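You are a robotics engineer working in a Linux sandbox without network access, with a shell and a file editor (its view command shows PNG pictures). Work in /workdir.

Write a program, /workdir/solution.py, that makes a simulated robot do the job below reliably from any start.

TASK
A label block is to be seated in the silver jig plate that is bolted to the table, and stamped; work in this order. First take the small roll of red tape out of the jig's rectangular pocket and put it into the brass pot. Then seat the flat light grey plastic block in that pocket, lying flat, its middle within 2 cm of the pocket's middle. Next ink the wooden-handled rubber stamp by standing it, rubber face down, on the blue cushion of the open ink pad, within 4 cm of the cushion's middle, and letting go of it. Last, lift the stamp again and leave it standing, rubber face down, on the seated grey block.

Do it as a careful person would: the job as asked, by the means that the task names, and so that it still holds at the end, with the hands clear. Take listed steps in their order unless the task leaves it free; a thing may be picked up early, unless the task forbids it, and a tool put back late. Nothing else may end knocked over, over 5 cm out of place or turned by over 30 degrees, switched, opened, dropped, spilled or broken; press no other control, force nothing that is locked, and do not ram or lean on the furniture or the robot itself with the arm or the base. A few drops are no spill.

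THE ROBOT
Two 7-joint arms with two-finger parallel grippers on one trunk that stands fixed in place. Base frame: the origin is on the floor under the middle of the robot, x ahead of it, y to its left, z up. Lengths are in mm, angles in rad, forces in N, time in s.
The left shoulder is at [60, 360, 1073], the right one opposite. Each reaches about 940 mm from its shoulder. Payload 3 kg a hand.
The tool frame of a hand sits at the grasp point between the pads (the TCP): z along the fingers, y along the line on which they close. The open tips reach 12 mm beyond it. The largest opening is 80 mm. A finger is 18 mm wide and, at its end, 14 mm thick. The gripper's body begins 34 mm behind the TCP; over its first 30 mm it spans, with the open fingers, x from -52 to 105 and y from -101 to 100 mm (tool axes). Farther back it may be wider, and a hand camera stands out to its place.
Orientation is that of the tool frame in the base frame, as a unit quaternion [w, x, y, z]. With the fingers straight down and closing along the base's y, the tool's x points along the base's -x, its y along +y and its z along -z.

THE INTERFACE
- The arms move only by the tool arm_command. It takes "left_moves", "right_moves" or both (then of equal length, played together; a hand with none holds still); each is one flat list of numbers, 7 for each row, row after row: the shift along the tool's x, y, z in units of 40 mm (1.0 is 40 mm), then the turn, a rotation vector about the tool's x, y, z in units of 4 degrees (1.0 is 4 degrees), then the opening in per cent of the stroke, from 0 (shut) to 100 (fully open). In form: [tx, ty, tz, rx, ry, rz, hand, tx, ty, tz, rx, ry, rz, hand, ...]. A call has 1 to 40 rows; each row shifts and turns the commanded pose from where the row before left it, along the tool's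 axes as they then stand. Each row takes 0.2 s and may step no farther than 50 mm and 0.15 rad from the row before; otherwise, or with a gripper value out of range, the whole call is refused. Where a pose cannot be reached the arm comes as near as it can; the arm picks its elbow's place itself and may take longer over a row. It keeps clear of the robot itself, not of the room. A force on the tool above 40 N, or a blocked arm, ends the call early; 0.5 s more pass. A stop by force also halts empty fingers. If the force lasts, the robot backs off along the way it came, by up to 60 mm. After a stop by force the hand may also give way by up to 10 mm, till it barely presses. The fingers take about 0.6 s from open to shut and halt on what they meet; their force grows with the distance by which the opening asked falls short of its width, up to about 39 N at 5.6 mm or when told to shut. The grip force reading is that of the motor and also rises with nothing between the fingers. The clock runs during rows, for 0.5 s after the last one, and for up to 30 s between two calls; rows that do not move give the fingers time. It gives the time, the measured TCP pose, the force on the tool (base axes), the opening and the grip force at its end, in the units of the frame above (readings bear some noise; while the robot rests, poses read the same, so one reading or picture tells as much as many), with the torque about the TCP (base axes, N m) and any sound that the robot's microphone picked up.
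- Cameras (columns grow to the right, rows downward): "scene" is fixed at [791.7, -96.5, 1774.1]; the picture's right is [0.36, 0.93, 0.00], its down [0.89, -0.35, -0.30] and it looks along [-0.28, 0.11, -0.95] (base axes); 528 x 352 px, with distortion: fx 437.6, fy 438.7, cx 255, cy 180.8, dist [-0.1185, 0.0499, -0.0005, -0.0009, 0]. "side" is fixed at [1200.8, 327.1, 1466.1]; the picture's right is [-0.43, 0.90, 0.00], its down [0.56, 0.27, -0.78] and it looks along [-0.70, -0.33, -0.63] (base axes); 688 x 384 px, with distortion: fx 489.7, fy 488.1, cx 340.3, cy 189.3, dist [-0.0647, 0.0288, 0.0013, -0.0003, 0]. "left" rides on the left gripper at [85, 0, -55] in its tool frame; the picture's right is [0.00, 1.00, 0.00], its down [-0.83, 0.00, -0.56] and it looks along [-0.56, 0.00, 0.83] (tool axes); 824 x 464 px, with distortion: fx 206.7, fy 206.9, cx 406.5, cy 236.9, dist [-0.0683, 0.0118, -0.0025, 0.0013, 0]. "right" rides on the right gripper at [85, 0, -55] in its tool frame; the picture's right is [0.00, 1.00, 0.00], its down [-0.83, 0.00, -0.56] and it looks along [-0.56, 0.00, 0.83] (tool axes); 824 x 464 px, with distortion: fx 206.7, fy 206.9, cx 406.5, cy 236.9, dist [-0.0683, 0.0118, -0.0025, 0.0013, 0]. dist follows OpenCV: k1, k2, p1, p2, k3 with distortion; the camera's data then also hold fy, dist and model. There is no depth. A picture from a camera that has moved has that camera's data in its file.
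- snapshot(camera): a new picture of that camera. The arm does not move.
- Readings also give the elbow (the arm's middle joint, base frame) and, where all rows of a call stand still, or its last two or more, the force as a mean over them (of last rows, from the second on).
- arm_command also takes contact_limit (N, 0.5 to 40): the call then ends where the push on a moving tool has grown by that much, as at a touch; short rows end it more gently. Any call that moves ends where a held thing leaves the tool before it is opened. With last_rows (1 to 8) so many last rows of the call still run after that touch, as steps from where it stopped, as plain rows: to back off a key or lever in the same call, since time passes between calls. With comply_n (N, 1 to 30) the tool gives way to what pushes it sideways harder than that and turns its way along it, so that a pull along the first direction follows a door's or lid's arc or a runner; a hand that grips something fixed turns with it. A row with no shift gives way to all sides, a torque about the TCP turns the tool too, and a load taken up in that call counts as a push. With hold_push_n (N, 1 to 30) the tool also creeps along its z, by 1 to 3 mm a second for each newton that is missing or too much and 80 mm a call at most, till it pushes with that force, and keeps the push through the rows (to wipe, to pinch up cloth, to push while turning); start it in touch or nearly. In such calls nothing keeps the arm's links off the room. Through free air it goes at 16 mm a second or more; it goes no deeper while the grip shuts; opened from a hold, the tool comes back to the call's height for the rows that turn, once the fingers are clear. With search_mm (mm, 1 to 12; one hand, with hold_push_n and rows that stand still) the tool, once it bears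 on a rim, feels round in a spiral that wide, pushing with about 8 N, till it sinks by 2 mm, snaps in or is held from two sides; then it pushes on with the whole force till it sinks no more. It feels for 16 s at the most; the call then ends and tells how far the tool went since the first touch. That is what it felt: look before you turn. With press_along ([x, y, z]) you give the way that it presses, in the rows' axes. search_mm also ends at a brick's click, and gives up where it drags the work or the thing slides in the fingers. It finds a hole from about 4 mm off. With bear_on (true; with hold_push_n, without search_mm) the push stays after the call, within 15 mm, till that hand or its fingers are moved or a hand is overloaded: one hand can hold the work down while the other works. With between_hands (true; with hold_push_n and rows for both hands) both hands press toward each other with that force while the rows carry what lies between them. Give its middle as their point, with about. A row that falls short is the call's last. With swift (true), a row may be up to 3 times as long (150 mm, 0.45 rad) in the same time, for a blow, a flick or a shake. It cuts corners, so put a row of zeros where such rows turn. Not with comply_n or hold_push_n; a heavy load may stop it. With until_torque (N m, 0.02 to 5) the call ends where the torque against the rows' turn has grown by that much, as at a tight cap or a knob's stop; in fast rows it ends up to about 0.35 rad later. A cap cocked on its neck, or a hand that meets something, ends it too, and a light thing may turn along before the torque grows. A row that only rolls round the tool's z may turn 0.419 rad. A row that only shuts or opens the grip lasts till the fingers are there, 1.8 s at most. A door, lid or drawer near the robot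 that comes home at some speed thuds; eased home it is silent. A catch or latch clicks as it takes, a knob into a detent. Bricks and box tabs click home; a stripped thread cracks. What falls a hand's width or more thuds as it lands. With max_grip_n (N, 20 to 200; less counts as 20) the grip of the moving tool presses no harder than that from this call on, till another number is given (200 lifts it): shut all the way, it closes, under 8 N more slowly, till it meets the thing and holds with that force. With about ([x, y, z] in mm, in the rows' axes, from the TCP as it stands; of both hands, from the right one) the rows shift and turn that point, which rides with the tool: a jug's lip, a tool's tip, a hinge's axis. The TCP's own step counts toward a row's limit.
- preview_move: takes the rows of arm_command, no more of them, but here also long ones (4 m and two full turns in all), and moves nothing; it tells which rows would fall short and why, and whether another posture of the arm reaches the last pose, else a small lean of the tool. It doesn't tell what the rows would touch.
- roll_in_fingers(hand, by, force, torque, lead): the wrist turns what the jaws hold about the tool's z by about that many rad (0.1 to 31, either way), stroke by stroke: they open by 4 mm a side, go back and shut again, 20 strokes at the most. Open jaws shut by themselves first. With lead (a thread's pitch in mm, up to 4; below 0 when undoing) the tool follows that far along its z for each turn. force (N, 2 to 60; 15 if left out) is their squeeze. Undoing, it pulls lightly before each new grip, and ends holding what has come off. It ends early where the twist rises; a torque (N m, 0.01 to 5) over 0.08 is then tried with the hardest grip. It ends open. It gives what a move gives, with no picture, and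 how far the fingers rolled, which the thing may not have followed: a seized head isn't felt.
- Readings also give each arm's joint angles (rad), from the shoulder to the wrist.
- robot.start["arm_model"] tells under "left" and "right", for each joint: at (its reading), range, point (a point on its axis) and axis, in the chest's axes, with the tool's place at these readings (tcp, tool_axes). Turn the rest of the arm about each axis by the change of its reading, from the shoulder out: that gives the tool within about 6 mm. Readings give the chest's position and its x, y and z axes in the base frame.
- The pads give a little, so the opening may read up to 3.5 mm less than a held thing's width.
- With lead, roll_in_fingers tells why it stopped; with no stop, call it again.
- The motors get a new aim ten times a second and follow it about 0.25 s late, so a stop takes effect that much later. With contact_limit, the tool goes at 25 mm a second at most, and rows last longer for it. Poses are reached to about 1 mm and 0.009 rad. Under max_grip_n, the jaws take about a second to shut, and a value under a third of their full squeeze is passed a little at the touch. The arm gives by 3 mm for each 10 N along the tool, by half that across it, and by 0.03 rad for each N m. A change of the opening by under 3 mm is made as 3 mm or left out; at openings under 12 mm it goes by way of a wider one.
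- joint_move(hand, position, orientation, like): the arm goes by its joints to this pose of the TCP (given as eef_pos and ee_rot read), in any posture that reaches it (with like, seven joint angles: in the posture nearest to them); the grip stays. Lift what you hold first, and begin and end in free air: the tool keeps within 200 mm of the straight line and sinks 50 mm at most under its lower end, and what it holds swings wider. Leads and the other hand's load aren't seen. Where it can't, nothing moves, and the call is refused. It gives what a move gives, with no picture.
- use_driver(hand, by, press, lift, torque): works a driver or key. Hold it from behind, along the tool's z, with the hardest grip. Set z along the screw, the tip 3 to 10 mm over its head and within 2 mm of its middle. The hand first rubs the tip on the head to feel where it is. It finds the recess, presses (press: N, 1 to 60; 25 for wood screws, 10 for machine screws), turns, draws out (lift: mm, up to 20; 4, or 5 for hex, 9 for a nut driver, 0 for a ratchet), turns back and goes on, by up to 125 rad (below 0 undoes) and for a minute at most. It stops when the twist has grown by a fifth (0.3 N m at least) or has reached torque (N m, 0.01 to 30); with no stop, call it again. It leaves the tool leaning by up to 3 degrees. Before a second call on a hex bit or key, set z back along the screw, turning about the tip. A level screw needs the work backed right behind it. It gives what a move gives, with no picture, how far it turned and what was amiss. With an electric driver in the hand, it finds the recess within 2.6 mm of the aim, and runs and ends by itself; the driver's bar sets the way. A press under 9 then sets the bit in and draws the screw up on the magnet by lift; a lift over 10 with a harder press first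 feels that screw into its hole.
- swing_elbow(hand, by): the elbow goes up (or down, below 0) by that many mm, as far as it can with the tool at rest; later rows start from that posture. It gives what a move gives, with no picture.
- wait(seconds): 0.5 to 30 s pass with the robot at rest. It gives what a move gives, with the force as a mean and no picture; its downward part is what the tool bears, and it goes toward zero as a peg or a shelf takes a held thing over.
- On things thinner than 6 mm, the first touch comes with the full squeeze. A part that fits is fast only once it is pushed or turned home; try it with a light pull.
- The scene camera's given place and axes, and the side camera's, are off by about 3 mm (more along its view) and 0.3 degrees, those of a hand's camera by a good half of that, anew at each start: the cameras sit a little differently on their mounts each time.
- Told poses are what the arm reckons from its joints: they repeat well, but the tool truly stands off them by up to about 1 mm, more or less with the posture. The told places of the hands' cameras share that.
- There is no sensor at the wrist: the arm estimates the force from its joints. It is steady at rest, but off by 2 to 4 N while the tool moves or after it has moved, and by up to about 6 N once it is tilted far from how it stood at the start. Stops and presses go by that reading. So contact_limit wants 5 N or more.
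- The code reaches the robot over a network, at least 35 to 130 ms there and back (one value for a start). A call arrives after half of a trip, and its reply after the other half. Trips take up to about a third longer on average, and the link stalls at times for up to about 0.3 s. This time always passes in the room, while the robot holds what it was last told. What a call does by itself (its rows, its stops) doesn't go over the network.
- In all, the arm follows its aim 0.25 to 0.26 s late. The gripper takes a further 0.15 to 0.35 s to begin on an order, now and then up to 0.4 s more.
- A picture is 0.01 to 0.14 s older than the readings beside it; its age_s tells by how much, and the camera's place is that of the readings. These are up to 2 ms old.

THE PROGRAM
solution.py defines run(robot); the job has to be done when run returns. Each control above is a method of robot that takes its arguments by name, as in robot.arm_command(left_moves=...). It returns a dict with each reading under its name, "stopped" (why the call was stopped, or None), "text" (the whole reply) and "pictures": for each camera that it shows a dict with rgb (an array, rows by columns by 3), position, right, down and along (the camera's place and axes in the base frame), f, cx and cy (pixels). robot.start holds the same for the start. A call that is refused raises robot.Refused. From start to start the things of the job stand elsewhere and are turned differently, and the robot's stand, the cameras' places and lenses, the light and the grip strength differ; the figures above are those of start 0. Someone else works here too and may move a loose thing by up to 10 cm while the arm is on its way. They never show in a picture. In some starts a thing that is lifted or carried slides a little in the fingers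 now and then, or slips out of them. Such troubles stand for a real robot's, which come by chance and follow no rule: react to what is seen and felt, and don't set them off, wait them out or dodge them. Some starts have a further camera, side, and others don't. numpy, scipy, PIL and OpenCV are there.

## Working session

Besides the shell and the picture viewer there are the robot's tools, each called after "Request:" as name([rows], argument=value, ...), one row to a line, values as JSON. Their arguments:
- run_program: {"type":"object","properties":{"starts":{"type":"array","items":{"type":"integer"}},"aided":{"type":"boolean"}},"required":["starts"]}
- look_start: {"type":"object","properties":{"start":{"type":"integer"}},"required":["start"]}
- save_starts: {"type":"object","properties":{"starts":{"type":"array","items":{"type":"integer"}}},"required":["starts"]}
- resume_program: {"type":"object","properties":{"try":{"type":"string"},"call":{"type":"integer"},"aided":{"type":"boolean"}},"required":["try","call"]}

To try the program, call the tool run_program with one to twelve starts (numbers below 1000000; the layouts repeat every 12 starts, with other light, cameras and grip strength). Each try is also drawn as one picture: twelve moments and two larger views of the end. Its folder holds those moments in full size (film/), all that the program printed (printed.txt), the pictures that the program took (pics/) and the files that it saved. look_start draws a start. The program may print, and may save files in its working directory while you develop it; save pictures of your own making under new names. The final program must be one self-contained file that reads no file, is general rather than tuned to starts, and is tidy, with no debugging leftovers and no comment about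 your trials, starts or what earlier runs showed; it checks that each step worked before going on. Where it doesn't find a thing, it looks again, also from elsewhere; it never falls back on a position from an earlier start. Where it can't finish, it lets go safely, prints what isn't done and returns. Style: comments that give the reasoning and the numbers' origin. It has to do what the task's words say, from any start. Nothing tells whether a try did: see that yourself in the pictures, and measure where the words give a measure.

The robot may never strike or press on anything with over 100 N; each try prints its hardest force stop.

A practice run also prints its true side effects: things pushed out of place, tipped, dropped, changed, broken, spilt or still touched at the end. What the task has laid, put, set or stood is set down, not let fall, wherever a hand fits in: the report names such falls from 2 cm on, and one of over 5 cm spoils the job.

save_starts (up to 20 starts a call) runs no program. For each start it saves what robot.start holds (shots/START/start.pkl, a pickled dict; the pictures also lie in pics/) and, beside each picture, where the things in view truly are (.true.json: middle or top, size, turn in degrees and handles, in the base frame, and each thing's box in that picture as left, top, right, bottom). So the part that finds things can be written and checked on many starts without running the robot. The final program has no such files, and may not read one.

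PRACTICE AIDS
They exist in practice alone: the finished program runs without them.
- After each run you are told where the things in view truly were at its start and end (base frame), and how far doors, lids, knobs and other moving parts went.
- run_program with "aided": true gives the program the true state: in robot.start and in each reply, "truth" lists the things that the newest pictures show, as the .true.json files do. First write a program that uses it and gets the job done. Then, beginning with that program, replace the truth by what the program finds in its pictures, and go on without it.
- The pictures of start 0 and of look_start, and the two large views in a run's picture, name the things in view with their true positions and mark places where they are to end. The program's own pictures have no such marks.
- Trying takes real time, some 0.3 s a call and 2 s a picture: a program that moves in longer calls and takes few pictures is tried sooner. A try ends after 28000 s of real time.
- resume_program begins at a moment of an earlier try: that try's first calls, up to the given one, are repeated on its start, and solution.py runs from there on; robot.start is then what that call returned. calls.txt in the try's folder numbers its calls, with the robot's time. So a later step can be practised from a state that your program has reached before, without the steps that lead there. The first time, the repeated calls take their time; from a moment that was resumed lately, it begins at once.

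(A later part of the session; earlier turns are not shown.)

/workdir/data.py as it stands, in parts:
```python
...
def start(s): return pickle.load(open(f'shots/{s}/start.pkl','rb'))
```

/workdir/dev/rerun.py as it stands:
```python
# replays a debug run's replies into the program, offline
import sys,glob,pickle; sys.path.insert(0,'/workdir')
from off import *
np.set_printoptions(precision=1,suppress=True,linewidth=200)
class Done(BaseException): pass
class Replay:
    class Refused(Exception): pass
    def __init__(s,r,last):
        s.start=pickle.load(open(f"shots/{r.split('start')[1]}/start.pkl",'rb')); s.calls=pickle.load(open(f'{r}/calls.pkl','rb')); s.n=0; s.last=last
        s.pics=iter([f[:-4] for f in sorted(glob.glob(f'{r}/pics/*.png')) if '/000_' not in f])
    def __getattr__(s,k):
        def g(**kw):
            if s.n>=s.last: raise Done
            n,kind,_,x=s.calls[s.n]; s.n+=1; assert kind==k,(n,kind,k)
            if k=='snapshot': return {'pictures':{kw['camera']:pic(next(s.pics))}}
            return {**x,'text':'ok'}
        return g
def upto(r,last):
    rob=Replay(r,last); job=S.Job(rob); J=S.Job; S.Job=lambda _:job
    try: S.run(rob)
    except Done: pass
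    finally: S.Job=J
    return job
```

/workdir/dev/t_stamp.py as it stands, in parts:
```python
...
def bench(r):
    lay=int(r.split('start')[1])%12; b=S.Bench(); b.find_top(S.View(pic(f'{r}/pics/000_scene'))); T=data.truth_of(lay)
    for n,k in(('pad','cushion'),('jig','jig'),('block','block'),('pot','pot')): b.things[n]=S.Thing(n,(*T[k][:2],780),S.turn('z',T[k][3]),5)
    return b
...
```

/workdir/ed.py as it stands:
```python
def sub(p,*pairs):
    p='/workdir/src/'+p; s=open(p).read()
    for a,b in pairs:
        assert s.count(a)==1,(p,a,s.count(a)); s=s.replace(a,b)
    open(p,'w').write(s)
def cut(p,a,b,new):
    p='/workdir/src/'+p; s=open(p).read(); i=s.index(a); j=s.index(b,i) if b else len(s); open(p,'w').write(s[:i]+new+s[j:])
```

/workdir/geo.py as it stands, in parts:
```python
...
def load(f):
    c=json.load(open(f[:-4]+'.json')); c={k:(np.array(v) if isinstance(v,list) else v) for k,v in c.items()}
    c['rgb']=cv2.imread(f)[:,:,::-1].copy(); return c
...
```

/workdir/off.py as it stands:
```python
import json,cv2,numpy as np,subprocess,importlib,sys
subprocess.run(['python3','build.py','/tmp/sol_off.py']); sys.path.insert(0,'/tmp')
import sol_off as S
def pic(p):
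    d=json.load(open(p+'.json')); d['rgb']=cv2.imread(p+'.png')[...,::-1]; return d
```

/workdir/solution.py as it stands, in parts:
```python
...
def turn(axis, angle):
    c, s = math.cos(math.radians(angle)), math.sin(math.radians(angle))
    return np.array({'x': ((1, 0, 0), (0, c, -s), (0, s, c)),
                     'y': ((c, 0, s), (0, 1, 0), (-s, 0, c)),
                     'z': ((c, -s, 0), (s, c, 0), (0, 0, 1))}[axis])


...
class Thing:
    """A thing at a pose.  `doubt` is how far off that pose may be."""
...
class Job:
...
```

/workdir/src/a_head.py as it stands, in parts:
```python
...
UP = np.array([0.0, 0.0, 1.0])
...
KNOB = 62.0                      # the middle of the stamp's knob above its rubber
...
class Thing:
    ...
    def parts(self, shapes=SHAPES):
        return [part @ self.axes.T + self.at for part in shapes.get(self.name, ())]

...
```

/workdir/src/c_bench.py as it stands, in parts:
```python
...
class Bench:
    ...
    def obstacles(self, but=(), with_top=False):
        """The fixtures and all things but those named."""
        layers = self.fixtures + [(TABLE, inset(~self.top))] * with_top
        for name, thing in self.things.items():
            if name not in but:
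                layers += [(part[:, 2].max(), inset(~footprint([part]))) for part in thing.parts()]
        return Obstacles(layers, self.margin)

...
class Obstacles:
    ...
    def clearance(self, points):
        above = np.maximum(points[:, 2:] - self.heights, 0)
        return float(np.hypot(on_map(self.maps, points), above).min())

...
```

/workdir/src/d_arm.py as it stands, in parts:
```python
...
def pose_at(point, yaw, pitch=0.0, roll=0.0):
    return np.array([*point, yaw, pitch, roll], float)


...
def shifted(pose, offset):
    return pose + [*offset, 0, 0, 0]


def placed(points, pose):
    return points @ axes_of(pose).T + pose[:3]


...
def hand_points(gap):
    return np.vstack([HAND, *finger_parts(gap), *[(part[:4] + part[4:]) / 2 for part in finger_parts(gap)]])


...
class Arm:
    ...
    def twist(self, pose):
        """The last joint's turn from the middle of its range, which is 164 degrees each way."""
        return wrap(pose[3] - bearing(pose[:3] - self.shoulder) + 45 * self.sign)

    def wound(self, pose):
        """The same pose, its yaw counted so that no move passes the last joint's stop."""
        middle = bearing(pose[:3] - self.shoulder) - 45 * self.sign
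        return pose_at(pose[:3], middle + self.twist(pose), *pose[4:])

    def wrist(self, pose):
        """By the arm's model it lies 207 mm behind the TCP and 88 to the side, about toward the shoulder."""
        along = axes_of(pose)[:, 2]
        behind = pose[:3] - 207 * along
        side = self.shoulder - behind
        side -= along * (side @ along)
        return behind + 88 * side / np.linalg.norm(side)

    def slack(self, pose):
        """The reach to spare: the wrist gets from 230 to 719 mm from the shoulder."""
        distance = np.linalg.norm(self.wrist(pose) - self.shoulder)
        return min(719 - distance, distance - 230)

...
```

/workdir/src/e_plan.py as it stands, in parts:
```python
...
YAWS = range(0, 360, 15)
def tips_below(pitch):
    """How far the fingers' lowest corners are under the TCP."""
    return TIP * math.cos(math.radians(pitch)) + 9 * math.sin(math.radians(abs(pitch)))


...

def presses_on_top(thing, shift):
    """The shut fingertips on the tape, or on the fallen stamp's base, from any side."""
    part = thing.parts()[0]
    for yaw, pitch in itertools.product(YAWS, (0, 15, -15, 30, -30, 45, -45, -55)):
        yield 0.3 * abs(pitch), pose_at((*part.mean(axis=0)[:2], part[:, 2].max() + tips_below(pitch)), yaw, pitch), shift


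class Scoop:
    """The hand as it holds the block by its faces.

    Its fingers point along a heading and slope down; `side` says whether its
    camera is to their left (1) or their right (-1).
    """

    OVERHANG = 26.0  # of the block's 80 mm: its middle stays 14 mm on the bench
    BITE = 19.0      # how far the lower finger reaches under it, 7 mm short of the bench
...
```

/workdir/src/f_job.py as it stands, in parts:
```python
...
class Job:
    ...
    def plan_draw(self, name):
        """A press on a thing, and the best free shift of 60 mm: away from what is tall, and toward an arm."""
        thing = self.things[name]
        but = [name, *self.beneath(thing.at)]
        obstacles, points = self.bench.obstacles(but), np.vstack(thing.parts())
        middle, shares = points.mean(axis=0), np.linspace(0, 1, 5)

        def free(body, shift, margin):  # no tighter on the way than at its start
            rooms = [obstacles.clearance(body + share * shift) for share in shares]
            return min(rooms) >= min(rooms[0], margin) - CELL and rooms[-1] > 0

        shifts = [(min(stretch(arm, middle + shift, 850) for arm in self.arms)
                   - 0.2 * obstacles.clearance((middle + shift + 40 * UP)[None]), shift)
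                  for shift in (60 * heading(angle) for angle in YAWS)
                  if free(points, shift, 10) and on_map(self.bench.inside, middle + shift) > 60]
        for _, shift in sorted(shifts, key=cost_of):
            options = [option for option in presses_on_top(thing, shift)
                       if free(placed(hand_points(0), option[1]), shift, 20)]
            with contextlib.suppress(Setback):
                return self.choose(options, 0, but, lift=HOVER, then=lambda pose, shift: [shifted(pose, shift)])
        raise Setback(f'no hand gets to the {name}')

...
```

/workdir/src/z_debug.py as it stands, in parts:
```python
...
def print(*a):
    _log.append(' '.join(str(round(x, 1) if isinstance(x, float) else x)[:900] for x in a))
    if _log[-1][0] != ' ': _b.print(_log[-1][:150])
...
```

```bash
cd /workdir; cat > /tmp/t2.py <<'E'
import sys,time,itertools; sys.path.insert(0,'/workdir/dev')
from rerun import *
import numpy as np
S.print=lambda *a:None
j=upto('runs/041_start3008',216)
th=j.things['stamp']
but=['stamp']
ob=j.bench.obstacles(but,with_top=True); ob2=j.bench.obstacles(but)
res=[]
for nm,pt in (('base',(0,0,8.5)),('baseA',(22,0,8.5)),('baseB',(-22,0,8.5)),('knob',(0,0,60))):
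  at=th.at+th.axes@pt
  for gap,dz in ((0,16+12),(60,0)):
   if gap and nm!='knob': continue
   for arm in j.arms:
    for yaw,pitch,roll in itertools.product(S.YAWS,range(-60,61,15),(0,15,-15,30,-30,45,-45)):
        p=arm.wound(S.pose_at(at+dz*S.UP,yaw,pitch,roll))
        sl=min(arm.slack(p),arm.slack(S.shifted(p,60*S.UP)))
        if sl>5 and abs(arm.twist(p))<152:
            w=arm.wrist(p); pts=S.placed(S.hand_points(gap),p)
            c=min(ob2.clearance(pts),ob2.clearance(w[None])-80,w[2]-860,S.placed(S.HAND,p)[:,2].min()-780)
            if c>0: res.append((round(c),nm,gap,arm.side,yaw,pitch,roll))
for r in sorted(res,reverse=True)[:60]: print(r)
E
python3 /tmp/t2.py
```

```text
(16, 'baseB', 0, 'left', 45, 0, 0)
(16, 'baseB', 0, 'left', 30, 0, 0)
(14, 'knob', 0, 'left', 45, 30, 0)
(14, 'baseB', 0, 'left', 15, 0, 0)
(14, 'baseB', 0, 'left', 0, 0, 0)
(13, 'knob', 0, 'left', 180, -30, 30)
(12, 'knob', 0, 'left', 210, -45, 15)
(11, 'knob', 0, 'left', 45, 30, -15)
(11, 'baseB', 0, 'left', 45, 0, 15)
(11, 'baseB', 0, 'left', 30, 0, 15)
(11, 'baseB', 0, 'left', 30, 0, -15)
(11, 'baseB', 0, 'left', 15, 0, -15)
(11, 'baseB', 0, 'left', 0, 0, -15)
(10, 'knob', 0, 'left', 195, -45, 30)
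(10, 'baseB', 0, 'left', 60, 0, 15)
(10, 'baseB', 0, 'left', 60, 0, 0)
(10, 'baseB', 0, 'left', 15, 0, 15)
(9, 'knob', 0, 'left', 225, -45, 0)
(9, 'knob', 0, 'left', 45, 45, 0)
(9, 'baseB', 0, 'left', 15, 0, 30)
(7, 'knob', 0, 'right', 180, -30, 30)
(7, 'knob', 0, 'left', 60, 30, 0)
(7, 'baseB', 0, 'left', 45, 0, -15)
(7, 'base', 0, 'left', 0, 30, 15)
(6, 'knob', 0, 'left', 60, 30, 15)
(6, 'baseB', 0, 'left', 60, 15, -15)
(5, 'knob', 60, 'left', 45, 30, 0)
(5, 'knob', 0, 'left', 60, 30, 30)
(5, 'knob', 0, 'left', 60, 15, 30)
(5, 'baseB', 0, 'left', 60, 0, -15)
(5, 'baseB', 0, 'left', 0, 0, 15)
(5, 'baseA', 0, 'left', 240, -45, 0)
(5, 'baseA', 0, 'left', 195, -45, -15)
(5, 'baseA', 0, 'left', 180, -45, 0)
(5, 'base', 0, 'left', 60, 30, -15)
(4, 'knob', 0, 'left', 225, -45, 15)
(4, 'knob', 0, 'left', 210, -45, 0)
(4, 'knob', 0, 'left', 45, 45, -15)
(4, 'knob', 0, 'left', 30, 45, -15)
(4, 'baseA', 0, 'left', 210, -45, -15)
(3, 'knob', 0, 'left', 195, -45, 15)
(3, 'baseA', 0, 'left', 225, -45, 0)
(3, 'baseA', 0, 'left', 210, -45, 0)
(2, 'baseB', 0, 'left', 45, -15, 30)
(2, 'baseB', 0, 'left', 0, 15, 30)
(1, 'knob', 0, 'right', 210, -45, 15)
(1, 'knob', 0, 'right', 30, 45, -15)
(1, 'knob', 0, 'left', 195, -45, 0)
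(1, 'baseA', 0, 'left', 210, -45, 15)
(1, 'baseA', 0, 'left', 165, -30, 30)
(0, 'knob', 0, 'left', 225, -45, -15)
(0, 'knob', 0, 'left', 195, -30, 30)
(0, 'baseB', 0, 'right', 345, 0, -30)
(0, 'baseB', 0, 'left', 345, 0, -30)
(0, 'baseB', 0, 'left', 60, 0, 30)
(0, 'baseB', 0, 'left', 45, 0, 30)
(0, 'baseB', 0, 'left', 30, 0, 30)
(0, 'baseB', 0, 'left', 15, 0, -30)
(0, 'baseB', 0, 'left', 0, 0, -30)
```

```bash
cd /workdir; cat src/z_debug.py; cat dev/rerun.py; cat build.py; sed -n 200,222p runs/041_start3008/calls.txt | cut -c1-160; ls shots/3008
```

```text
# ======================= debug only
import time as _time, pickle as _pickle, builtins as _b
np.set_printoptions(precision=1, suppress=True, linewidth=220)
_TN = {'tape': 'insulating tape', 'pot': 'brass oil pot', 'block': 'plastic test coupon', 'jig': 'pocket of the coupon jig', 'stamp': 'rubber stamp', 'pad': 'ink pad'}
_S = {'truth': [], 'n': 0, 't': 0, 'pics': [], 'calls': []}
def _true(name):
    for t in _S['truth'] or []:
        if t['name'] == _TN[name] and (('top' in t) == (name in ('jig', 'pad'))): return t
class _Robot:
    def __init__(s, robot): s.r = robot; s.start = robot.start; s.Refused = robot.Refused; _S['truth'] = robot.start.get('truth')
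    def __getattr__(s, k):
        f = getattr(s.r, k)
        def g(**kw):
            r = f(**kw); _S['n'] += 1; _S['t'] = r.get('time_s', _S['t'])
            _S['calls'].append((_S['n'], k, kw, {q: v for q, v in r.items() if q.startswith(('left_', 'right_')) or q == 'stopped'}))
            if k == 'snapshot':
                _S['truth'] = r.get('truth'); _S['pic'] = r['pictures'][kw['camera']]
                _S['pics'].append((_S['n'], kw['camera'], _S['pic']['position'], {n: _true(n) for n in _TN}))
                for n in _TN:
                    t = _true(n)
                    if t:
                        c = np.array(t.get('centre', t.get('top'))); o = _S.get(n)
                        if o is None or np.linalg.norm(o - c) > 1.5: print(f"      true {n} {c} yaw {t['yaw']:.0f} tilt {t.get('tilt', 0):.0f}  [{_S['n']}]"); _S[n] = c
            if k == 'joint_move': print(f"      hop {kw['hand']} off {np.degrees(np.abs(np.array(r[kw['hand'] + '_joint angles']) - kw['like']).max()):.0f}")
            if r.get('stopped') and 'as much as was asked' not in r['stopped']: print('      STOP', _S['n'], r['stopped'])
            if k == 'arm_command' and 'sound' in r['text'].lower(): print('      SOUND', _S['n'], [l for l in r['text'].split('\n') if 'sound' in l.lower()])
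            return r
        return g
_update = Bench.update
def _upd(self, view, wanted, others=(), **k):
    old = dict(self.things); found = _update(self, view, wanted, others, **k); out = ''
    for n in NAMES:
        th = self.things.get(n)
        if th is not None and th is not old.get(n):
            t = _true(n); out += f' | {n}'
            if t:
                c = np.array(t.get('centre', t.get('top'))); mid = th.at + th.axes @ [0, 0, 39 if n == 'stamp' else 0]
                out += f" e{(mid - c)[:2]}" + (f" {wrap(th.yaw - t['yaw'], 180):.1f}d" if n not in ('pot', 'tape') else '')
            else: out += f' {th.at} {th.yaw:.0f}'
            out += f" ±{th.doubt:.0f}" + ('' if th.upright else ' LYING')
    print(f"    see[{_S['n']}]{out}", *(['MISSING', found] if found else []))
    return found
Bench.update = _upd
def _trace(cls, name):
    f = getattr(cls, name)
    def g(self, *a, **k):
        print(f"  > {name} [{_S['n']}] t={_S['t']:.0f}", *[x.side if isinstance(x, Arm) else x for x in a if isinstance(x, (str, np.ndarray, Arm, int))], *([a[1][1]] if name == 'lay' else [a[0].at, a[0].yaw] if name == 'probe' else []))
        return f(self, *a, **k)
    setattr(cls, name, g)
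for _n in ('transfer', 'pick', 'set_down', 'probe', 'scoop', 'lay', 'settle_block', 'survey', 'put_away', 'draw_out'): _trace(Job, _n)
def _guard(name):
    f = getattr(Job, name)
    def g(self):
        try: return f(self)
        except Setback: raise
        except Exception:
            import traceback; print('CRASH', traceback.format_exc()[-900:]); raise
    setattr(Job, name, g)
for _n in ('step', 'begin', 'survey', 'back_off'): _guard(_n)
_ch = Arm.check_hold
def _check(self, view):
    h0 = self.held; _ch(self, view); h = self.held; t = _true(h.name); th = in_room(h, self.pose)
    e = th.at + th.axes @ [0, 0, 39 if h.name == 'stamp' else 0] - t['centre'] if t else None
    print(f"    hold {h.name}", f"moved {h.at - h0.at} {np.degrees(np.arcsin((h.axes @ h0.axes.T)[0, 2])):.1f}d" if h is not h0 else '', f"err {e} tilt {np.degrees(np.arccos(min(abs(th.axes[2, 2]), 1))):.0f} true {t and t['tilt']}")
Arm.check_hold = _check
_feel = Arm.feel
def _f(self, pose, force=6.0):
    r = _feel(self, pose, force)
    if r: print(f"    touch [{_S['n']}] short by {self.pose[:3] - pose[:3]}")
    return r
Arm.feel = _f
_move = Arm.move
def _m(self, *poses, **k):
    q = self.chain.follow(self.joints, [self.pose, *poses], Obstacles([(0, np.zeros(GRID.shape[:2]))], 0)) if len(poses) > 4 else None
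    _move(self, *poses, **k)
    if q is not None and np.abs(q - self.joints).max() > 0.2: print('      MODEL', np.degrees(q).round(), np.degrees(self.joints).round())
Arm.move = _m
_rub = Job.rub
def _r(self, arm, *poses):
    print(f"    rub dz {arm.pose[2] - poses[-1][2]:.1f} by {(poses[-1] - arm.pose)[[0, 1, 3]]}"); _rub(self, arm, *poses)
Job.rub = _r
_foj = Bench.find_on_jig
def _fj(self, view):
    th = _foj(self, view); t = _true('block'); j = self.things['jig']
    print('    on jig', j.local(th.at)[:2], round(wrap(th.yaw - j.yaw, 180), 1), 'err', t and (th.at - t['centre'])[:2]); return th
Bench.find_on_jig = _fj
_log = []
def print(*a):
    _log.append(' '.join(str(round(x, 1) if isinstance(x, float) else x)[:900] for x in a))
    if _log[-1][0] != ' ': _b.print(_log[-1][:150])
_run = run
def run(robot):
    try: _run(_Robot(robot))
    except Exception:
        import traceback; print(traceback.format_exc()[-900:])
    print('END t', _S['t'], 'calls', _S['n'], 'cpu', round(_time.process_time()))
    open('log.txt', 'w').write('\n'.join(_log) + '\n'); _pickle.dump(_S['pics'], open('pics.pkl', 'wb')); _pickle.dump(_S['calls'], open('calls.pkl', 'wb'))
_bip = Bench.block_in_place
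def _bi(self, view):
    r = _bip(self, view); t = _true('block'); print(f"    under hand[{_S['n']}]", r, 'off', t and (self.things['block'].at - t['centre'])[:2]); return r
Bench.block_in_place = _bi
# replays a debug run's replies into the program, offline
import sys,glob,pickle; sys.path.insert(0,'/workdir')
from off import *
np.set_printoptions(precision=1,suppress=True,linewidth=200)
class Done(BaseException): pass
class Replay:
    class Refused(Exception): pass
    def __init__(s,r,last):
        s.start=pickle.load(open(f"shots/{r.split('start')[1]}/start.pkl",'rb')); s.calls=pickle.load(open(f'{r}/calls.pkl','rb')); s.n=0; s.last=last
        s.pics=iter([f[:-4] for f in sorted(glob.glob(f'{r}/pics/*.png')) if '/000_' not in f])
    def __getattr__(s,k):
        def g(**kw):
            if s.n>=s.last: raise Done
            n,kind,_,x=s.calls[s.n]; s.n+=1; assert kind==k,(n,kind,k)
            if k=='snapshot': return {'pictures':{kw['camera']:pic(next(s.pics))}}
            return {**x,'text':'ok'}
        return g
def upto(r,last):
    rob=Replay(r,last); job=S.Job(rob); J=S.Job; S.Job=lambda _:job
    try: S.run(rob)
    except Done: pass
    finally: S.Job=J
    return job
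import sys,glob
parts=sorted(glob.glob('/workdir/src/[a-m]_*.py'))+sys.argv[2:]
open(sys.argv[1],'w').write(''.join(open(p).read() for p in parts))
200 343.5 s arm_command
201 345.4 s arm_command
202 346.4 s arm_command
203 346.7 s preview_move
204 348.4 s arm_command
205 350.2 s arm_command
206 351.6 s arm_command
207 353.5 s arm_command
208 356.3 s joint_move
209 356.4 s preview_move
210 357.8 s arm_command
211 357.9 s snapshot
212 361.2 s arm_command
213 364.8 s joint_move
214 364.9 s preview_move
215 368.1 s arm_command
216 368.2 s snapshot
217 371.8 s arm_command
218 372.6 s arm_command
219 372.8 s preview_move
220 379.4 s arm_command
221 379.5 s snapshot
222 381.8 s snapshot
pics
start.pkl
```

```bash
cd /workdir; cat ed.py | head -20; python3 - <<'E'
from ed import sub, cut
cut('e_plan.py','def presses_on_top','class Scoop:','''def presses_on_top(thing):
    """The shut fingertips on the tape, or on the fallen stamp's base or knob, which are both 32 mm thick."""
    if thing.name == 'tape':
        tops = [(0, (*thing.at[:2], thing.parts()[0][:, 2].max()))]
    else:
        tops = [(cost, thing.at + thing.axes @ point + 16 * UP) for cost, point in (
            (0, (0, 0, 8.5)), (10, (22, 0, 8.5)), (10, (-22, 0, 8.5)), (20, (0, 0, KNOB)))]
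    for (cost, top), yaw, pitch in itertools.product(tops, YAWS, (0, 15, -15, 30, -30, 45, -45)):
        yield cost + 0.3 * abs(pitch), pose_at(top + tips_below(pitch) * UP, yaw, pitch)


''')
sub('f_job.py',('''            options = [option for option in presses_on_top(thing, shift)
                       if free(placed(hand_points(0), option[1]), shift, 20)]
''','''            options = [(cost, pose, shift) for cost, pose in presses_on_top(thing)
                       if free(placed(hand_points(0), pose), shift, 20)]
'''))
E
sed -n 225,245p src/e_plan.py
cat > /tmp/t1.py <<'E'
import sys,time; sys.path.insert(0,'/workdir/dev')
from rerun import *
S.print=lambda *a:None
j=upto('runs/041_start3008',216)
th=j.things['stamp']; print(th.at,th.axes)
t=time.time(); arm,poses,shift=j.plan_draw('stamp'); print(arm.side,poses,shift,time.time()-t)
E
python3 /tmp/t1.py
```

```text
def sub(p,*pairs):
    p='/workdir/src/'+p; s=open(p).read()
    for a,b in pairs:
        assert s.count(a)==1,(p,a,s.count(a)); s=s.replace(a,b)
    open(p,'w').write(s)
def cut(p,a,b,new):
    p='/workdir/src/'+p; s=open(p).read(); i=s.index(a); j=s.index(b,i) if b else len(s); open(p,'w').write(s[:i]+new+s[j:])
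        gap = min(2 * np.min(room / np.maximum(np.abs(heading(angle + 90)[:2]), 0.01)) - 14, 72)
        at = block.at + block.axes @ [*spot, 0] + (BLOCK[2] + tips_below(pitch)) * UP
        yield 0.2 * (72 - gap) + 0.5 * abs(pitch) + 3 * (pitch < 0), pose_at(at, block.yaw + angle, pitch), round(gap)


def presses_on_top(thing):
    """The shut fingertips on the tape, or on the fallen stamp's base or knob, which are both 32 mm thick."""
    if thing.name == 'tape':
        tops = [(0, (*thing.at[:2], thing.parts()[0][:, 2].max()))]
    else:
        tops = [(cost, thing.at + thing.axes @ point + 16 * UP) for cost, point in (
            (0, (0, 0, 8.5)), (10, (22, 0, 8.5)), (10, (-22, 0, 8.5)), (20, (0, 0, KNOB)))]
    for (cost, top), yaw, pitch in itertools.product(tops, YAWS, (0, 15, -15, 30, -30, 45, -45)):
        yield cost + 0.3 * abs(pitch), pose_at(top + tips_below(pitch) * UP, yaw, pitch)


class Scoop:
    """The hand as it holds the block by its faces.

    Its fingers point along a heading and slope down; `side` says whether its
    camera is to their left (1) or their right (-1).
[764.6 164.7 796.5] [[ 0.6  0.   0.8]
 [ 0.8 -0.  -0.6]
 [ 0.   1.  -0. ]]
left [array([757. , 142.4, 884.4,  15. ,   0. ,   0. ]), array([757. , 142.4, 824.4,  15. ,   0. ,   0. ]), array([757. ,  82.4, 824.4,  15. ,   0. ,   0. ])] [ -0. -60.   0.] 0.5253574848175049
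```

```bash
cd /workdir; cat > dev/z_resume.py <<'E'

_run2 = run
_init = Job.__init__
def _i2(self, robot):
    _init(self, robot)
    self.things['jig'] = Thing('jig', (659, -251, 780), turn('z', 90), 3.0)
    self.things['block'] = Thing('block', (659, -251, 790), turn('z', 90), 15.0)
    self.seated = self.inked = True
Job.__init__ = _i2
def run(robot):
    first = _pickle.load(open('/workdir/shots/3008/start.pkl', 'rb'))
    robot.start = {**first, **{k: v for k, v in robot.start.items() if k != 'pictures'}}
    _run2(robot)
E
python3 build.py solution.py src/z_debug.py dev/z_resume.py; python3 -c "import ast;ast.parse(open('solution.py').read())"
```

```text
(no output)
```

Request:
resume_program(try="041_start3008", call=210, aided=true)

```text
start 3008: the program ran to its end; ended at 733 s after 207 calls; force stops 0; side effects: stamp tipped; picture: runs/042_start3008/film.png
truly, at the start (base frame, mm): insulating tape middle [648.0, -246.0, 799.0], turned 135.0 degrees; brass oil pot middle [670.0, 100.0, 820.0], turned -90.0 degrees; plastic test coupon middle [597.0, -47.0, 786.0], turned -90.0 degrees; pocket of the coupon jig top [660.0, -250.0, 790.0], turned -90.0 degrees; rubber stamp middle [854.0, 10.0, 819.0], turned 4.0 degrees; ink pad top [696.0, 220.0, 794.0], turned 30.0 degrees; ink pad middle [678.0, 251.0, 788.0], turned 30.0 degrees; spindle tool middle [899.0, 323.0, 849.0], turned 43.0 degrees; green start button middle [590.0, -635.0, 873.0], slid to -0.0 (shut 0.0, open 5.0)
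truly, at the end (base frame, mm): insulating tape middle [673.0, 101.0, 814.0], turned 30.0 degrees; brass oil pot middle [670.0, 100.0, 820.0], turned -90.0 degrees; plastic test coupon middle [662.0, -251.0, 796.0], turned -90.0 degrees; pocket of the coupon jig top [660.0, -250.0, 790.0], turned -90.0 degrees; rubber stamp middle [596.0, -288.0, 808.0], turned 36.0 degrees; ink pad top [696.0, 220.0, 794.0], turned 30.0 degrees; green start button middle [590.0, -635.0, 873.0], slid to -0.0 (shut 0.0, open 5.0); red stop button middle [590.0, -700.0, 873.0], slid to -0.0 (shut 0.0, open 5.0); vacuum valve lever middle [595.0, -828.0, 889.0], turned to 0.0 degrees (shut 0.0, open 90.0)
truly, parts that move: green start button slides from 0 (shut) to 5 (open) mm: -0 at the start, -0 to -0 on the way, -0 at the end; red stop button slides from 0 (shut) to 5 (open) mm: -0 at the start, -0 to -0 on the way, -0 at the end; vacuum valve lever turns from 0 (shut) to 90 (open) degrees: 0 at the start, 0 to 0 on the way, 0 at the end; speed dial turns from 0 (shut) to 270 (open) degrees: 90 at the start, 90 to 90 on the way, 90 at the end; spindle shaft turns from 0 (shut) to 360 (open) degrees: 0 at the start, 0 to 0 on the way, 0 at the end
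A setback: no hand gets to the stamp.
A setback: no hand gets to the stamp.
A setback: the stamp is not where it was.
A setback: the stamp is not where it was.
A setback: the stamp is not where it was.
A setback: the stamp is not where it was.
A setback: the stamp is not where it was.
A setback: the stamp is not where it was.
A setback: the stamp slipped out of the fingers.
A setback: no hand gets to the stamp.
A setback: no hand gets to the stamp.
A setback: the right arm does not get through: it met something on its way down to the stamp.
A setback: no hand gets to the stamp.
A setback: no hand gets to the stamp.
A setback: no hand gets to the stamp.
A setback: no hand gets to the stamp.
A setback: no hand gets to the stamp.
A setback: no hand gets to the stamp.
A setback: no hand gets to the stamp.
Not done: standing the stamp on the block.
END t 733.0 calls 207 cpu 80
```

```bash
cd /workdir; cut -c1-200 runs/042_start3008/log.txt
```

```text
      true tape [673. 101. 814.] yaw 30 tilt 90  [1]
      true pot [670. 100. 820.] yaw -90 tilt 0  [1]
      true block [ 662. -251.  796.] yaw -90 tilt 0  [1]
      true jig [ 660. -250.  790.] yaw -90 tilt 0  [1]
      true stamp [ 599. -315.  804.] yaw 67 tilt 74  [1]
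      true pad [696. 220. 794.] yaw 30 tilt 0  [1]
    see[12] | pad e[-0.9 -1.3] 1.5d ±13 | pot e[ 0.7 -1.5] ±13 | tape e[-2.3 -2.5] ±12 LYING MISSING ['block', 'stamp']
  > survey [12] t=369
    see[13] | stamp e[-2.7 -0.6] 71.4d ±13 LYING
  > survey [13] t=369
    see[14] | stamp e[-2.7 -0.1] 71.2d ±13 LYING
  > transfer [14] t=369 stamp block
      hop right off 1
    see[19] | stamp e[ 8.7 -8.1] -2.1d ±6 LYING
  > draw_out [19] t=383 stamp
A setback: no hand gets to the stamp.
  > survey [21] t=387
    see[24]
  > transfer [24] t=391 stamp block
  > draw_out [24] t=391 stamp
A setback: no hand gets to the stamp.
  > survey [24] t=391
    see[25]
  > transfer [25] t=391 stamp block
    see[28] | stamp e[ 2.4 -2. ] 4.0d ±5 LYING
    see[31] MISSING ['stamp']
    see[33] MISSING ['stamp']
    see[34] MISSING ['stamp']
A setback: the stamp is not where it was.
  > survey [36] t=412
    see[39]
  > transfer [39] t=417 stamp block
    see[42] MISSING ['stamp']
    see[44] MISSING ['stamp']
    see[45] MISSING ['stamp']
A setback: the stamp is not where it was.
  > survey [47] t=429
    see[50]
  > transfer [50] t=434 stamp block
    see[53] | stamp e[13.3 -6.1] 84.9d ±5 LYING
    see[56] | stamp e[ 12.5 -14.4] 61.9d ±5 LYING
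    see[59] MISSING ['stamp']
    see[61] MISSING ['stamp']
    see[62] MISSING ['stamp']
A setback: the stamp is not where it was.
  > survey [64] t=453
    see[67] | stamp e[-2.4 -0.3] 69.7d ±13 LYING
  > transfer [67] t=458 stamp block
    see[70] MISSING ['stamp']
    see[72] MISSING ['stamp']
    see[73] MISSING ['stamp']
A setback: the stamp is not where it was.
  > survey [75] t=472
    see[78]
  > transfer [78] t=477 stamp block
    see[81] MISSING ['stamp']
    see[83] MISSING ['stamp']
    see[84] MISSING ['stamp']
A setback: the stamp is not where it was.
  > survey [86] t=490
    see[89] | stamp e[-2.2 -0.2] 68.5d ±13 LYING
  > transfer [89] t=495 stamp block
    see[92] | stamp e[ 3.7 -3.9] -4.5d ±6 LYING
    see[95] MISSING ['stamp']
    see[97] MISSING ['stamp']
    see[98] MISSING ['stamp']
A setback: the stamp is not where it was.
  > survey [100] t=517
    see[103]
  > transfer [103] t=523 stamp block
    see[106] | stamp e[ 1.2 -5. ] -2.2d ±5 LYING
  > pick [107] t=534 right [ 569.9 -305.8  802.3  154.8  -30.     0. ]
  > set_down [111] t=542 right
      STOP 113 stopped in row 8 (right hand): the held thing left the tool; the commanded pose is now the measured one
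A setback: the stamp slipped out of the fingers.
  > survey [115] t=547
      true stamp [ 591. -289.  808.] yaw 28 tilt 83  [118]
    see[118] | stamp e[-6.  -0.9] -2.5d ±13 LYING
  > transfer [118] t=553 stamp block
    see[121] | stamp e[7.6 0.8] -1.3d ±6 LYING
  > draw_out [121] t=561 stamp
A setback: no hand gets to the stamp.
  > survey [123] t=565
    see[126]
  > transfer [126] t=570 stamp block
  > draw_out [126] t=570 stamp
A setback: no hand gets to the stamp.
  > survey [126] t=570
    see[127] | pad e[-0.8 -1.3] 1.5d ±13
  > transfer [127] t=570 stamp block
    see[130] | stamp e[4.6 1.2] 0.3d ±5 LYING
    see[133] | stamp e[2.5 0.2] 0.5d ±5 LYING
  > pick [134] t=584 right [ 564.4 -269.9  802.3   28.3  -30.     0. ]
    touch [136] short by [ 2.1  0.5 16.6]
A setback: the right arm does not get through: it met something on its way down to the stamp.
  > survey [138] t=592
      true stamp [ 596. -288.  808.] yaw 36 tilt 83  [141]
    see[141]
  > transfer [141] t=597 stamp block
    see[144] | stamp e[12.9  2. ] -2.8d ±6 LYING
  > draw_out [144] t=606 stamp
A setback: no hand gets to the stamp.
  > survey [146] t=609
    see[149]
  > transfer [149] t=614 stamp block
  > draw_out [149] t=614 stamp
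A setback: no hand gets to the stamp.
  > survey [149] t=614
    see[150] | pad e[ 0.5 -1.5] 1.8d ±13 | pot e[ 0.8 -1.5] ±13 | tape e[-2.2 -2.5] ±12 LYING | stamp e[-7.1 -1.1] 0.7d ±13 LYING
  > transfer [150] t=614 stamp block
    see[153] | stamp e[7.4 1.7] -0.3d ±6 LYING
    see[156] | stamp e[17.6  6.8] -2.6d ±6 LYING
  > draw_out [156] t=629 stamp
A setback: no hand gets to the stamp.
  > survey [158] t=632
    see[161] | stamp e[-6.8 -1.6] -0.4d ±13 LYING
  > transfer [161] t=637 stamp block
    see[164] | stamp e[8.8 2. ] -1.3d ±6 LYING
      hop right off 1
    see[169] | stamp e[18.8  5.4] -5.3d ±6 LYING
  > draw_out [169] t=655 stamp
A setback: no hand gets to the stamp.
  > survey [171] t=658
    see[174] | stamp e[-6.8 -1.2] -1.0d ±13 LYING
  > transfer [174] t=663 stamp block
    see[177] | stamp e[11.4  2.4] -3.5d ±6 LYING
      hop right off 0
    see[182] | stamp e[17.   4.3] -4.9d ±6 LYING
  > draw_out [182] t=681 stamp
A setback: no hand gets to the stamp.
  > survey [184] t=684
    see[187] | stamp e[-7.4 -1.3] 0.7d ±13 LYING
  > transfer [187] t=689 stamp block
    see[190] | stamp e[11.9  2.8] -2.5d ±6 LYING
  > draw_out [190] t=698 stamp
A setback: no hand gets to the stamp.
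  > survey [192] t=701
    see[195] | stamp e[-6.9 -0.7] 0.6d ±13 LYING
  > transfer [195] t=707 stamp block
    see[198] | stamp e[7.9 1.9] -0.6d ±6 LYING
      hop right off 0
    see[203] | stamp e[16.7  6.5] -2.5d ±6 LYING
  > draw_out [203] t=724 stamp
A setback: no hand gets to the stamp.
Not done: standing the stamp on the block.
END t 733.0 calls 207 cpu 80
```

View /workdir/runs/042_start3008/film.png

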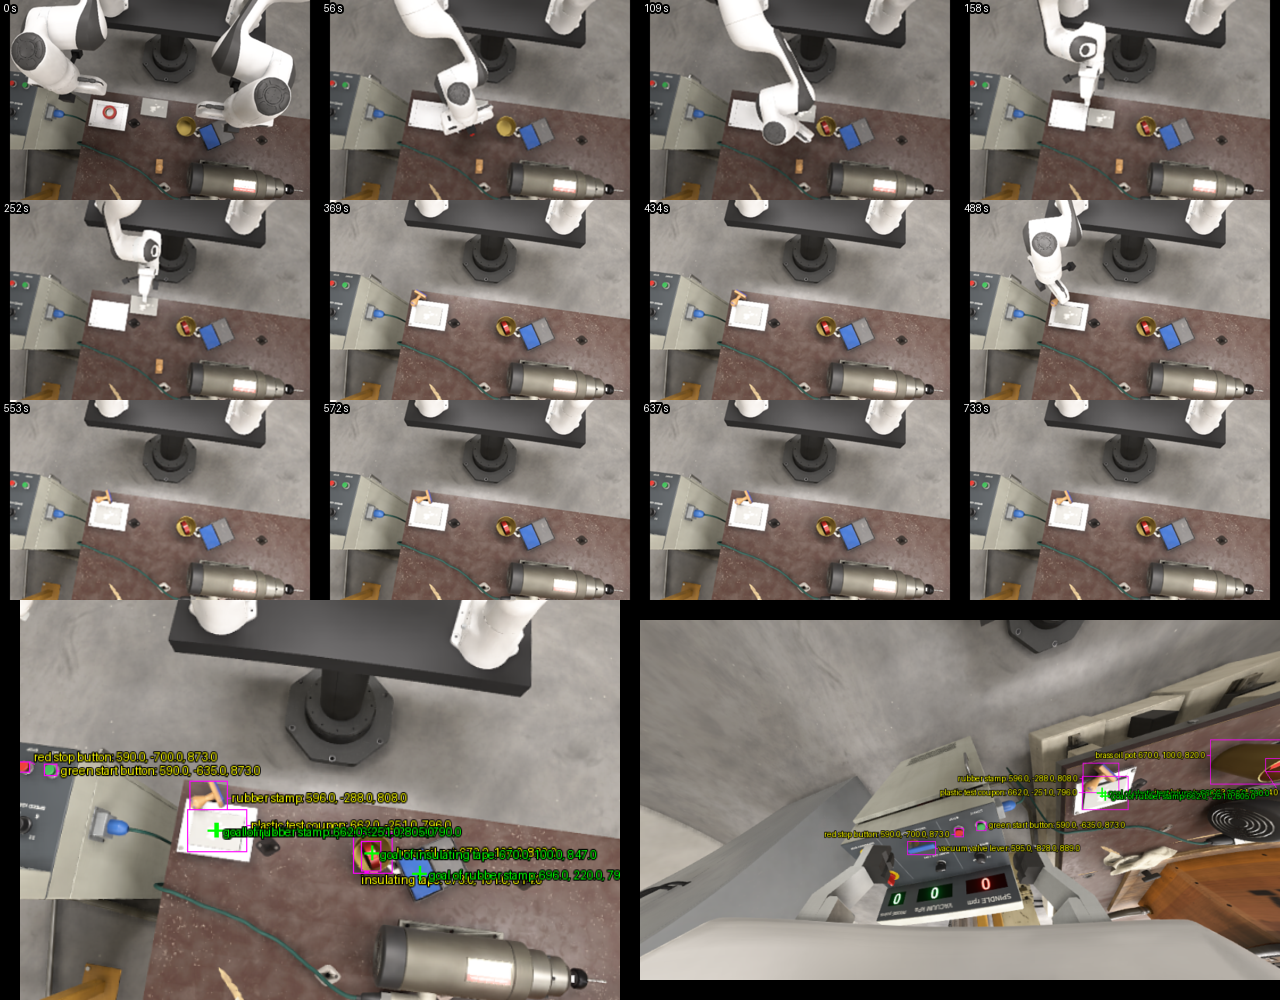

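```bash
cd /workdir; cat > /tmp/t3.py <<'E'
import glob,pickle,re,numpy as np
from scipy.spatial.transform import Rotation as R
np.set_printoptions(precision=0,suppress=True,linewidth=200)
for r in sorted(glob.glob('runs/*')):
    try: L=open(r+'/log.txt').read().split('\n')
    except: continue
    try: C=pickle.load(open(r+'/calls.pkl','rb'))
    except: C=None
    for i,l in enumerate(L):
        m=re.search(r'the (stamp|tape|block) slipped out',l)
        if not m: continue
        st=[x for x in L[max(i-3,0):i] if 'STOP' in x]
        after=next((x.strip() for x in L[i:i+14] if 'true '+m[1] in x),'')
        pk=next((x.strip() for x in L[i::-1] if '> pick' in x or '> scoop' in x),'')
        s=f"{r[5:]} {m[1]} {pk[:70]} | {st[-1].split('(')[0].strip()[5:] if st else ''} | {after[5:]}"
        if st and C:
            n=int(st[-1].split()[1]); c=C[n-1]; side='left' if 'left_moves' in c[2] else 'right'
            rows=np.reshape(c[2][side+'_moves'],(-1,7)); k=re.search(r'row (\d+)',st[-1]); k=int(k[1]) if k else len(rows)
            s+=f" | rows {len(rows)} v {np.linalg.norm(rows[min(k,len(rows))-1,:3])*200:.0f} at {np.array(c[3][side+'_eef_pos'])} gap {c[3][side+'_finger_gap']:.0f}"
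        print(s)
E
python3 /tmp/t3.py | cut -c1-250
```

```text
012_start2 tape > pick [28] t=41 right [ 672.4 -110.1  833.5   61.2   30.     0. ] | 34 stopped in row 5 | tape [ 712. -112.  811.] yaw -117 tilt 90  [38]
020_start10 tape > pick [34] t=62 right [774.1 -58.5 836.1  89.6  15.    0. ] |  | 
021_start10 tape > pick [38] t=66 right [772.1 -57.9 836.1  90.   15.    0. ] | 44 stopped in row 1 | tape [769. -55. 810.] yaw -89 tilt 90  [49]
021_start8 tape > pick [35] t=53 right [695.  -29.7 836.1  29.9  15.    0. ] | 41 stopped in row 6 | tape [676.  26. 789.] yaw 107 tilt 0  [46]
022_start17 stamp > pick [144] t=248 right [ 579.  -179.6  854.    90.    15.     0. ] | 150 stopped in row 14 | stamp [ 446. -382.  819.] yaw 39 tilt 0  [157]
022_start20 stamp > pick [105] t=162 right [855.    9.7 840.   15.   45.    0. ] | 111 stopped in row 3 | stamp [841.  11. 819.] yaw 4 tilt 0  [118]
025_start14 stamp > pick [124] t=205 left [680.8 259.8 854.  -60.   45.    0. ] | 130 stopped in row 10 | stamp [639. 126. 796.] yaw -110 tilt 89  [135] | rows 26 v 117 at [674.  54. 879.] gap 0
025_start24 tape > pick [35] t=53 right [773.5 -35.4 836.1  89.1  15.    0. ] | 39 stopped in row 2 | tape [774. -29. 811.] yaw 90 tilt 90  [44] | rows 2 v 50 at [774. -35. 857.] gap 0
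025_start25 tape > pick [33] t=53 right [699.3 -73.8 837.   60.2   0.    0. ] | 39 stopped in row 5 | tape [787. -90. 789.] yaw 122 tilt 0  [44] | rows 10 v 89 at [750. -40. 928.] gap 0
025_start25 tape > pick [64] t=107 right [701.2 -74.9 837.   60.4   0.    0. ] | 68 stopped in row 2 | tape [739.  -8. 811.] yaw -120 tilt 90  [73] | rows 2 v 50 at [701. -74. 858.] gap 0
025_start25 block > scoop [107] t=182 right -1 | 120 stopped in row 8 | block [645.  -2. 786.] yaw -90 tilt 0  [125] | rows 18 v 115 at [604. -46. 855.] gap 0
025_start32 tape > pick [35] t=52 right [691.  -29.  836.1  29.7  15.    0. ] | 39 stopped in row 2 | tape [690. -32. 810.] yaw -151 tilt 90  [44] | rows 2 v 50 at [691. -30. 856.] gap 0
027_start0 tape > pick [17] t=24 right [ 652.3 -192.9  811.4  -15.    30.     0. ] | 23 stopped in row 10 | tape [ 661. -177.  799.] yaw 53 tilt 0  [28] | rows 34 v 29 at [ 644. -150.  844.] gap 11
027_start10 tape > pick [17] t=25 right [ 656.5 -231.   811.4  -15.    30.     0. ] | 23 stopped in row 4 | tape [ 655. -228.  799.] yaw -92 tilt 0  [28] | rows 16 v 56 at [ 650. -204.  843.] gap 9
027_start10 tape > pick [32] t=52 right [ 652.3 -228.6  811.4  -15.    30.     0. ] | 38 stopped in row 8 | tape [ 632. -185.  807.] yaw -92 tilt 7  [43] | rows 16 v 53 at [ 637. -166.  849.] gap 0
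028_start43 tape > pick [35] t=62 left [ 674.3   28.1  837.  -120.1    0.     0. ] | 41 stopped in row 1 | tape [675.  30. 811.] yaw -120 tilt 90  [46] | rows 10 v 0 at [674.  28. 857.] gap 0
028_start43 tape > pick [50] t=91 left [ 676.4   30.5  837.  -120.3    0.     0. ] | 56 stopped in row 5 | tape [700.  40. 789.] yaw 50 tilt 0  [61] | rows 10 v 131 at [709.  82. 920.] gap 0
029_start48 tape > pick [35] t=58 right [797.7 -39.7 833.5  90.   30.    0. ] | 41 stopped in row 5 | tape [838.   2. 789.] yaw 68 tilt 0  [46] | rows 12 v 123 at [755.  26. 904.] gap 0
029_start53 stamp > pick [127] t=234 right [ 558.9 -195.9  854.    60.    15.     0. ] | 133 stopped in row 13 | stamp [ 449. -362.  819.] yaw 32 tilt 0  [140] | rows 24 v 116 at [ 403. -409.  880.] gap 0
029_start53 stamp > pick [146] t=269 right [ 449.1 -363.2  840.   -60.   -15.     0. ] | 150 stopped in row 2 | stamp [ 483. -395.  796.] yaw 45 tilt 89  [155] | rows 2 v 50 at [ 449. -364.  859.] gap 0
031_start1002 tape > pick [24] t=47 left [ 614.  -206.2  811.4 -120.    30.     0. ] | 30 stopped in row 1 | tape [ 619. -217.  799.] yaw 176 tilt 0  [35] | rows 16 v 18 at [ 614. -206.  832.] gap 0
031_start1002 tape > pick [59] t=114 right [696.2  -2.3 837.   29.1   0.    0. ] | 65 stopped in row 5 | tape [651.  79. 789.] yaw 142 tilt 0  [70] | rows 10 v 137 at [661.  66. 930.] gap 0
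031_start1002 tape > pick [77] t=152 right [650.4  75.2 801.4 105.   30.    0. ] | 83 stopped in row 4 | tape [633.  65. 789.] yaw 149 tilt 0  [88] | rows 21 v 68 at [631.  91. 904.] gap 0
031_start1002 tape > pick [112] t=223 left [576.8 276.  837.  -90.1   0.    0. ] | 116 stopped in row 2 | tape [577. 282. 811.] yaw -91 tilt 90  [121] | rows 2 v 50 at [577. 276. 856.] gap 0
040_start3041 stamp > pick [114] t=195 right [ 560.9 -198.5  854.    75.    15.     0. ] | 120 stopped in row 12 | stamp [ 534. -400.  796.] yaw 86 tilt 89  [127] | rows 24 v 117 at [ 419. -386.  880.] gap 0
041_start3008 block > scoop [81] t=129 right -1 | 94 stopped in row 8 | block [ 653. -101.  786.] yaw -90 tilt 0  [99] | rows 14 v 107 at [ 616. -146.  861.] gap 0
041_start3008 stamp > pick [198] t=338 left [701.3 228.4 854.  -45.   45.    0. ] | 204 stopped in row 7 | stamp [796. 142. 796.] yaw 49 tilt 89  [211] | rows 23 v 120 at [693. 134. 936.] gap 0
041_start3010 tape > pick [26] t=52 right [ 662.5 -234.4  811.4  150.    30.     0. ] | 32 stopped in row 7 | tape [ 694. -222.  804.] yaw -85 tilt 8  [37] | rows 16 v 49 at [ 700. -201.  848.] gap 11
042_start3008 stamp > pick [107] t=534 right [ 569.9 -305.8  802.3  154.8  -30.     0. ] | 113 stopped in row 8 | stamp [ 591. -289.  808.] yaw 28 tilt 83  [118] | rows 24 v 56 at [ 597. -234.  839.] gap 14
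```

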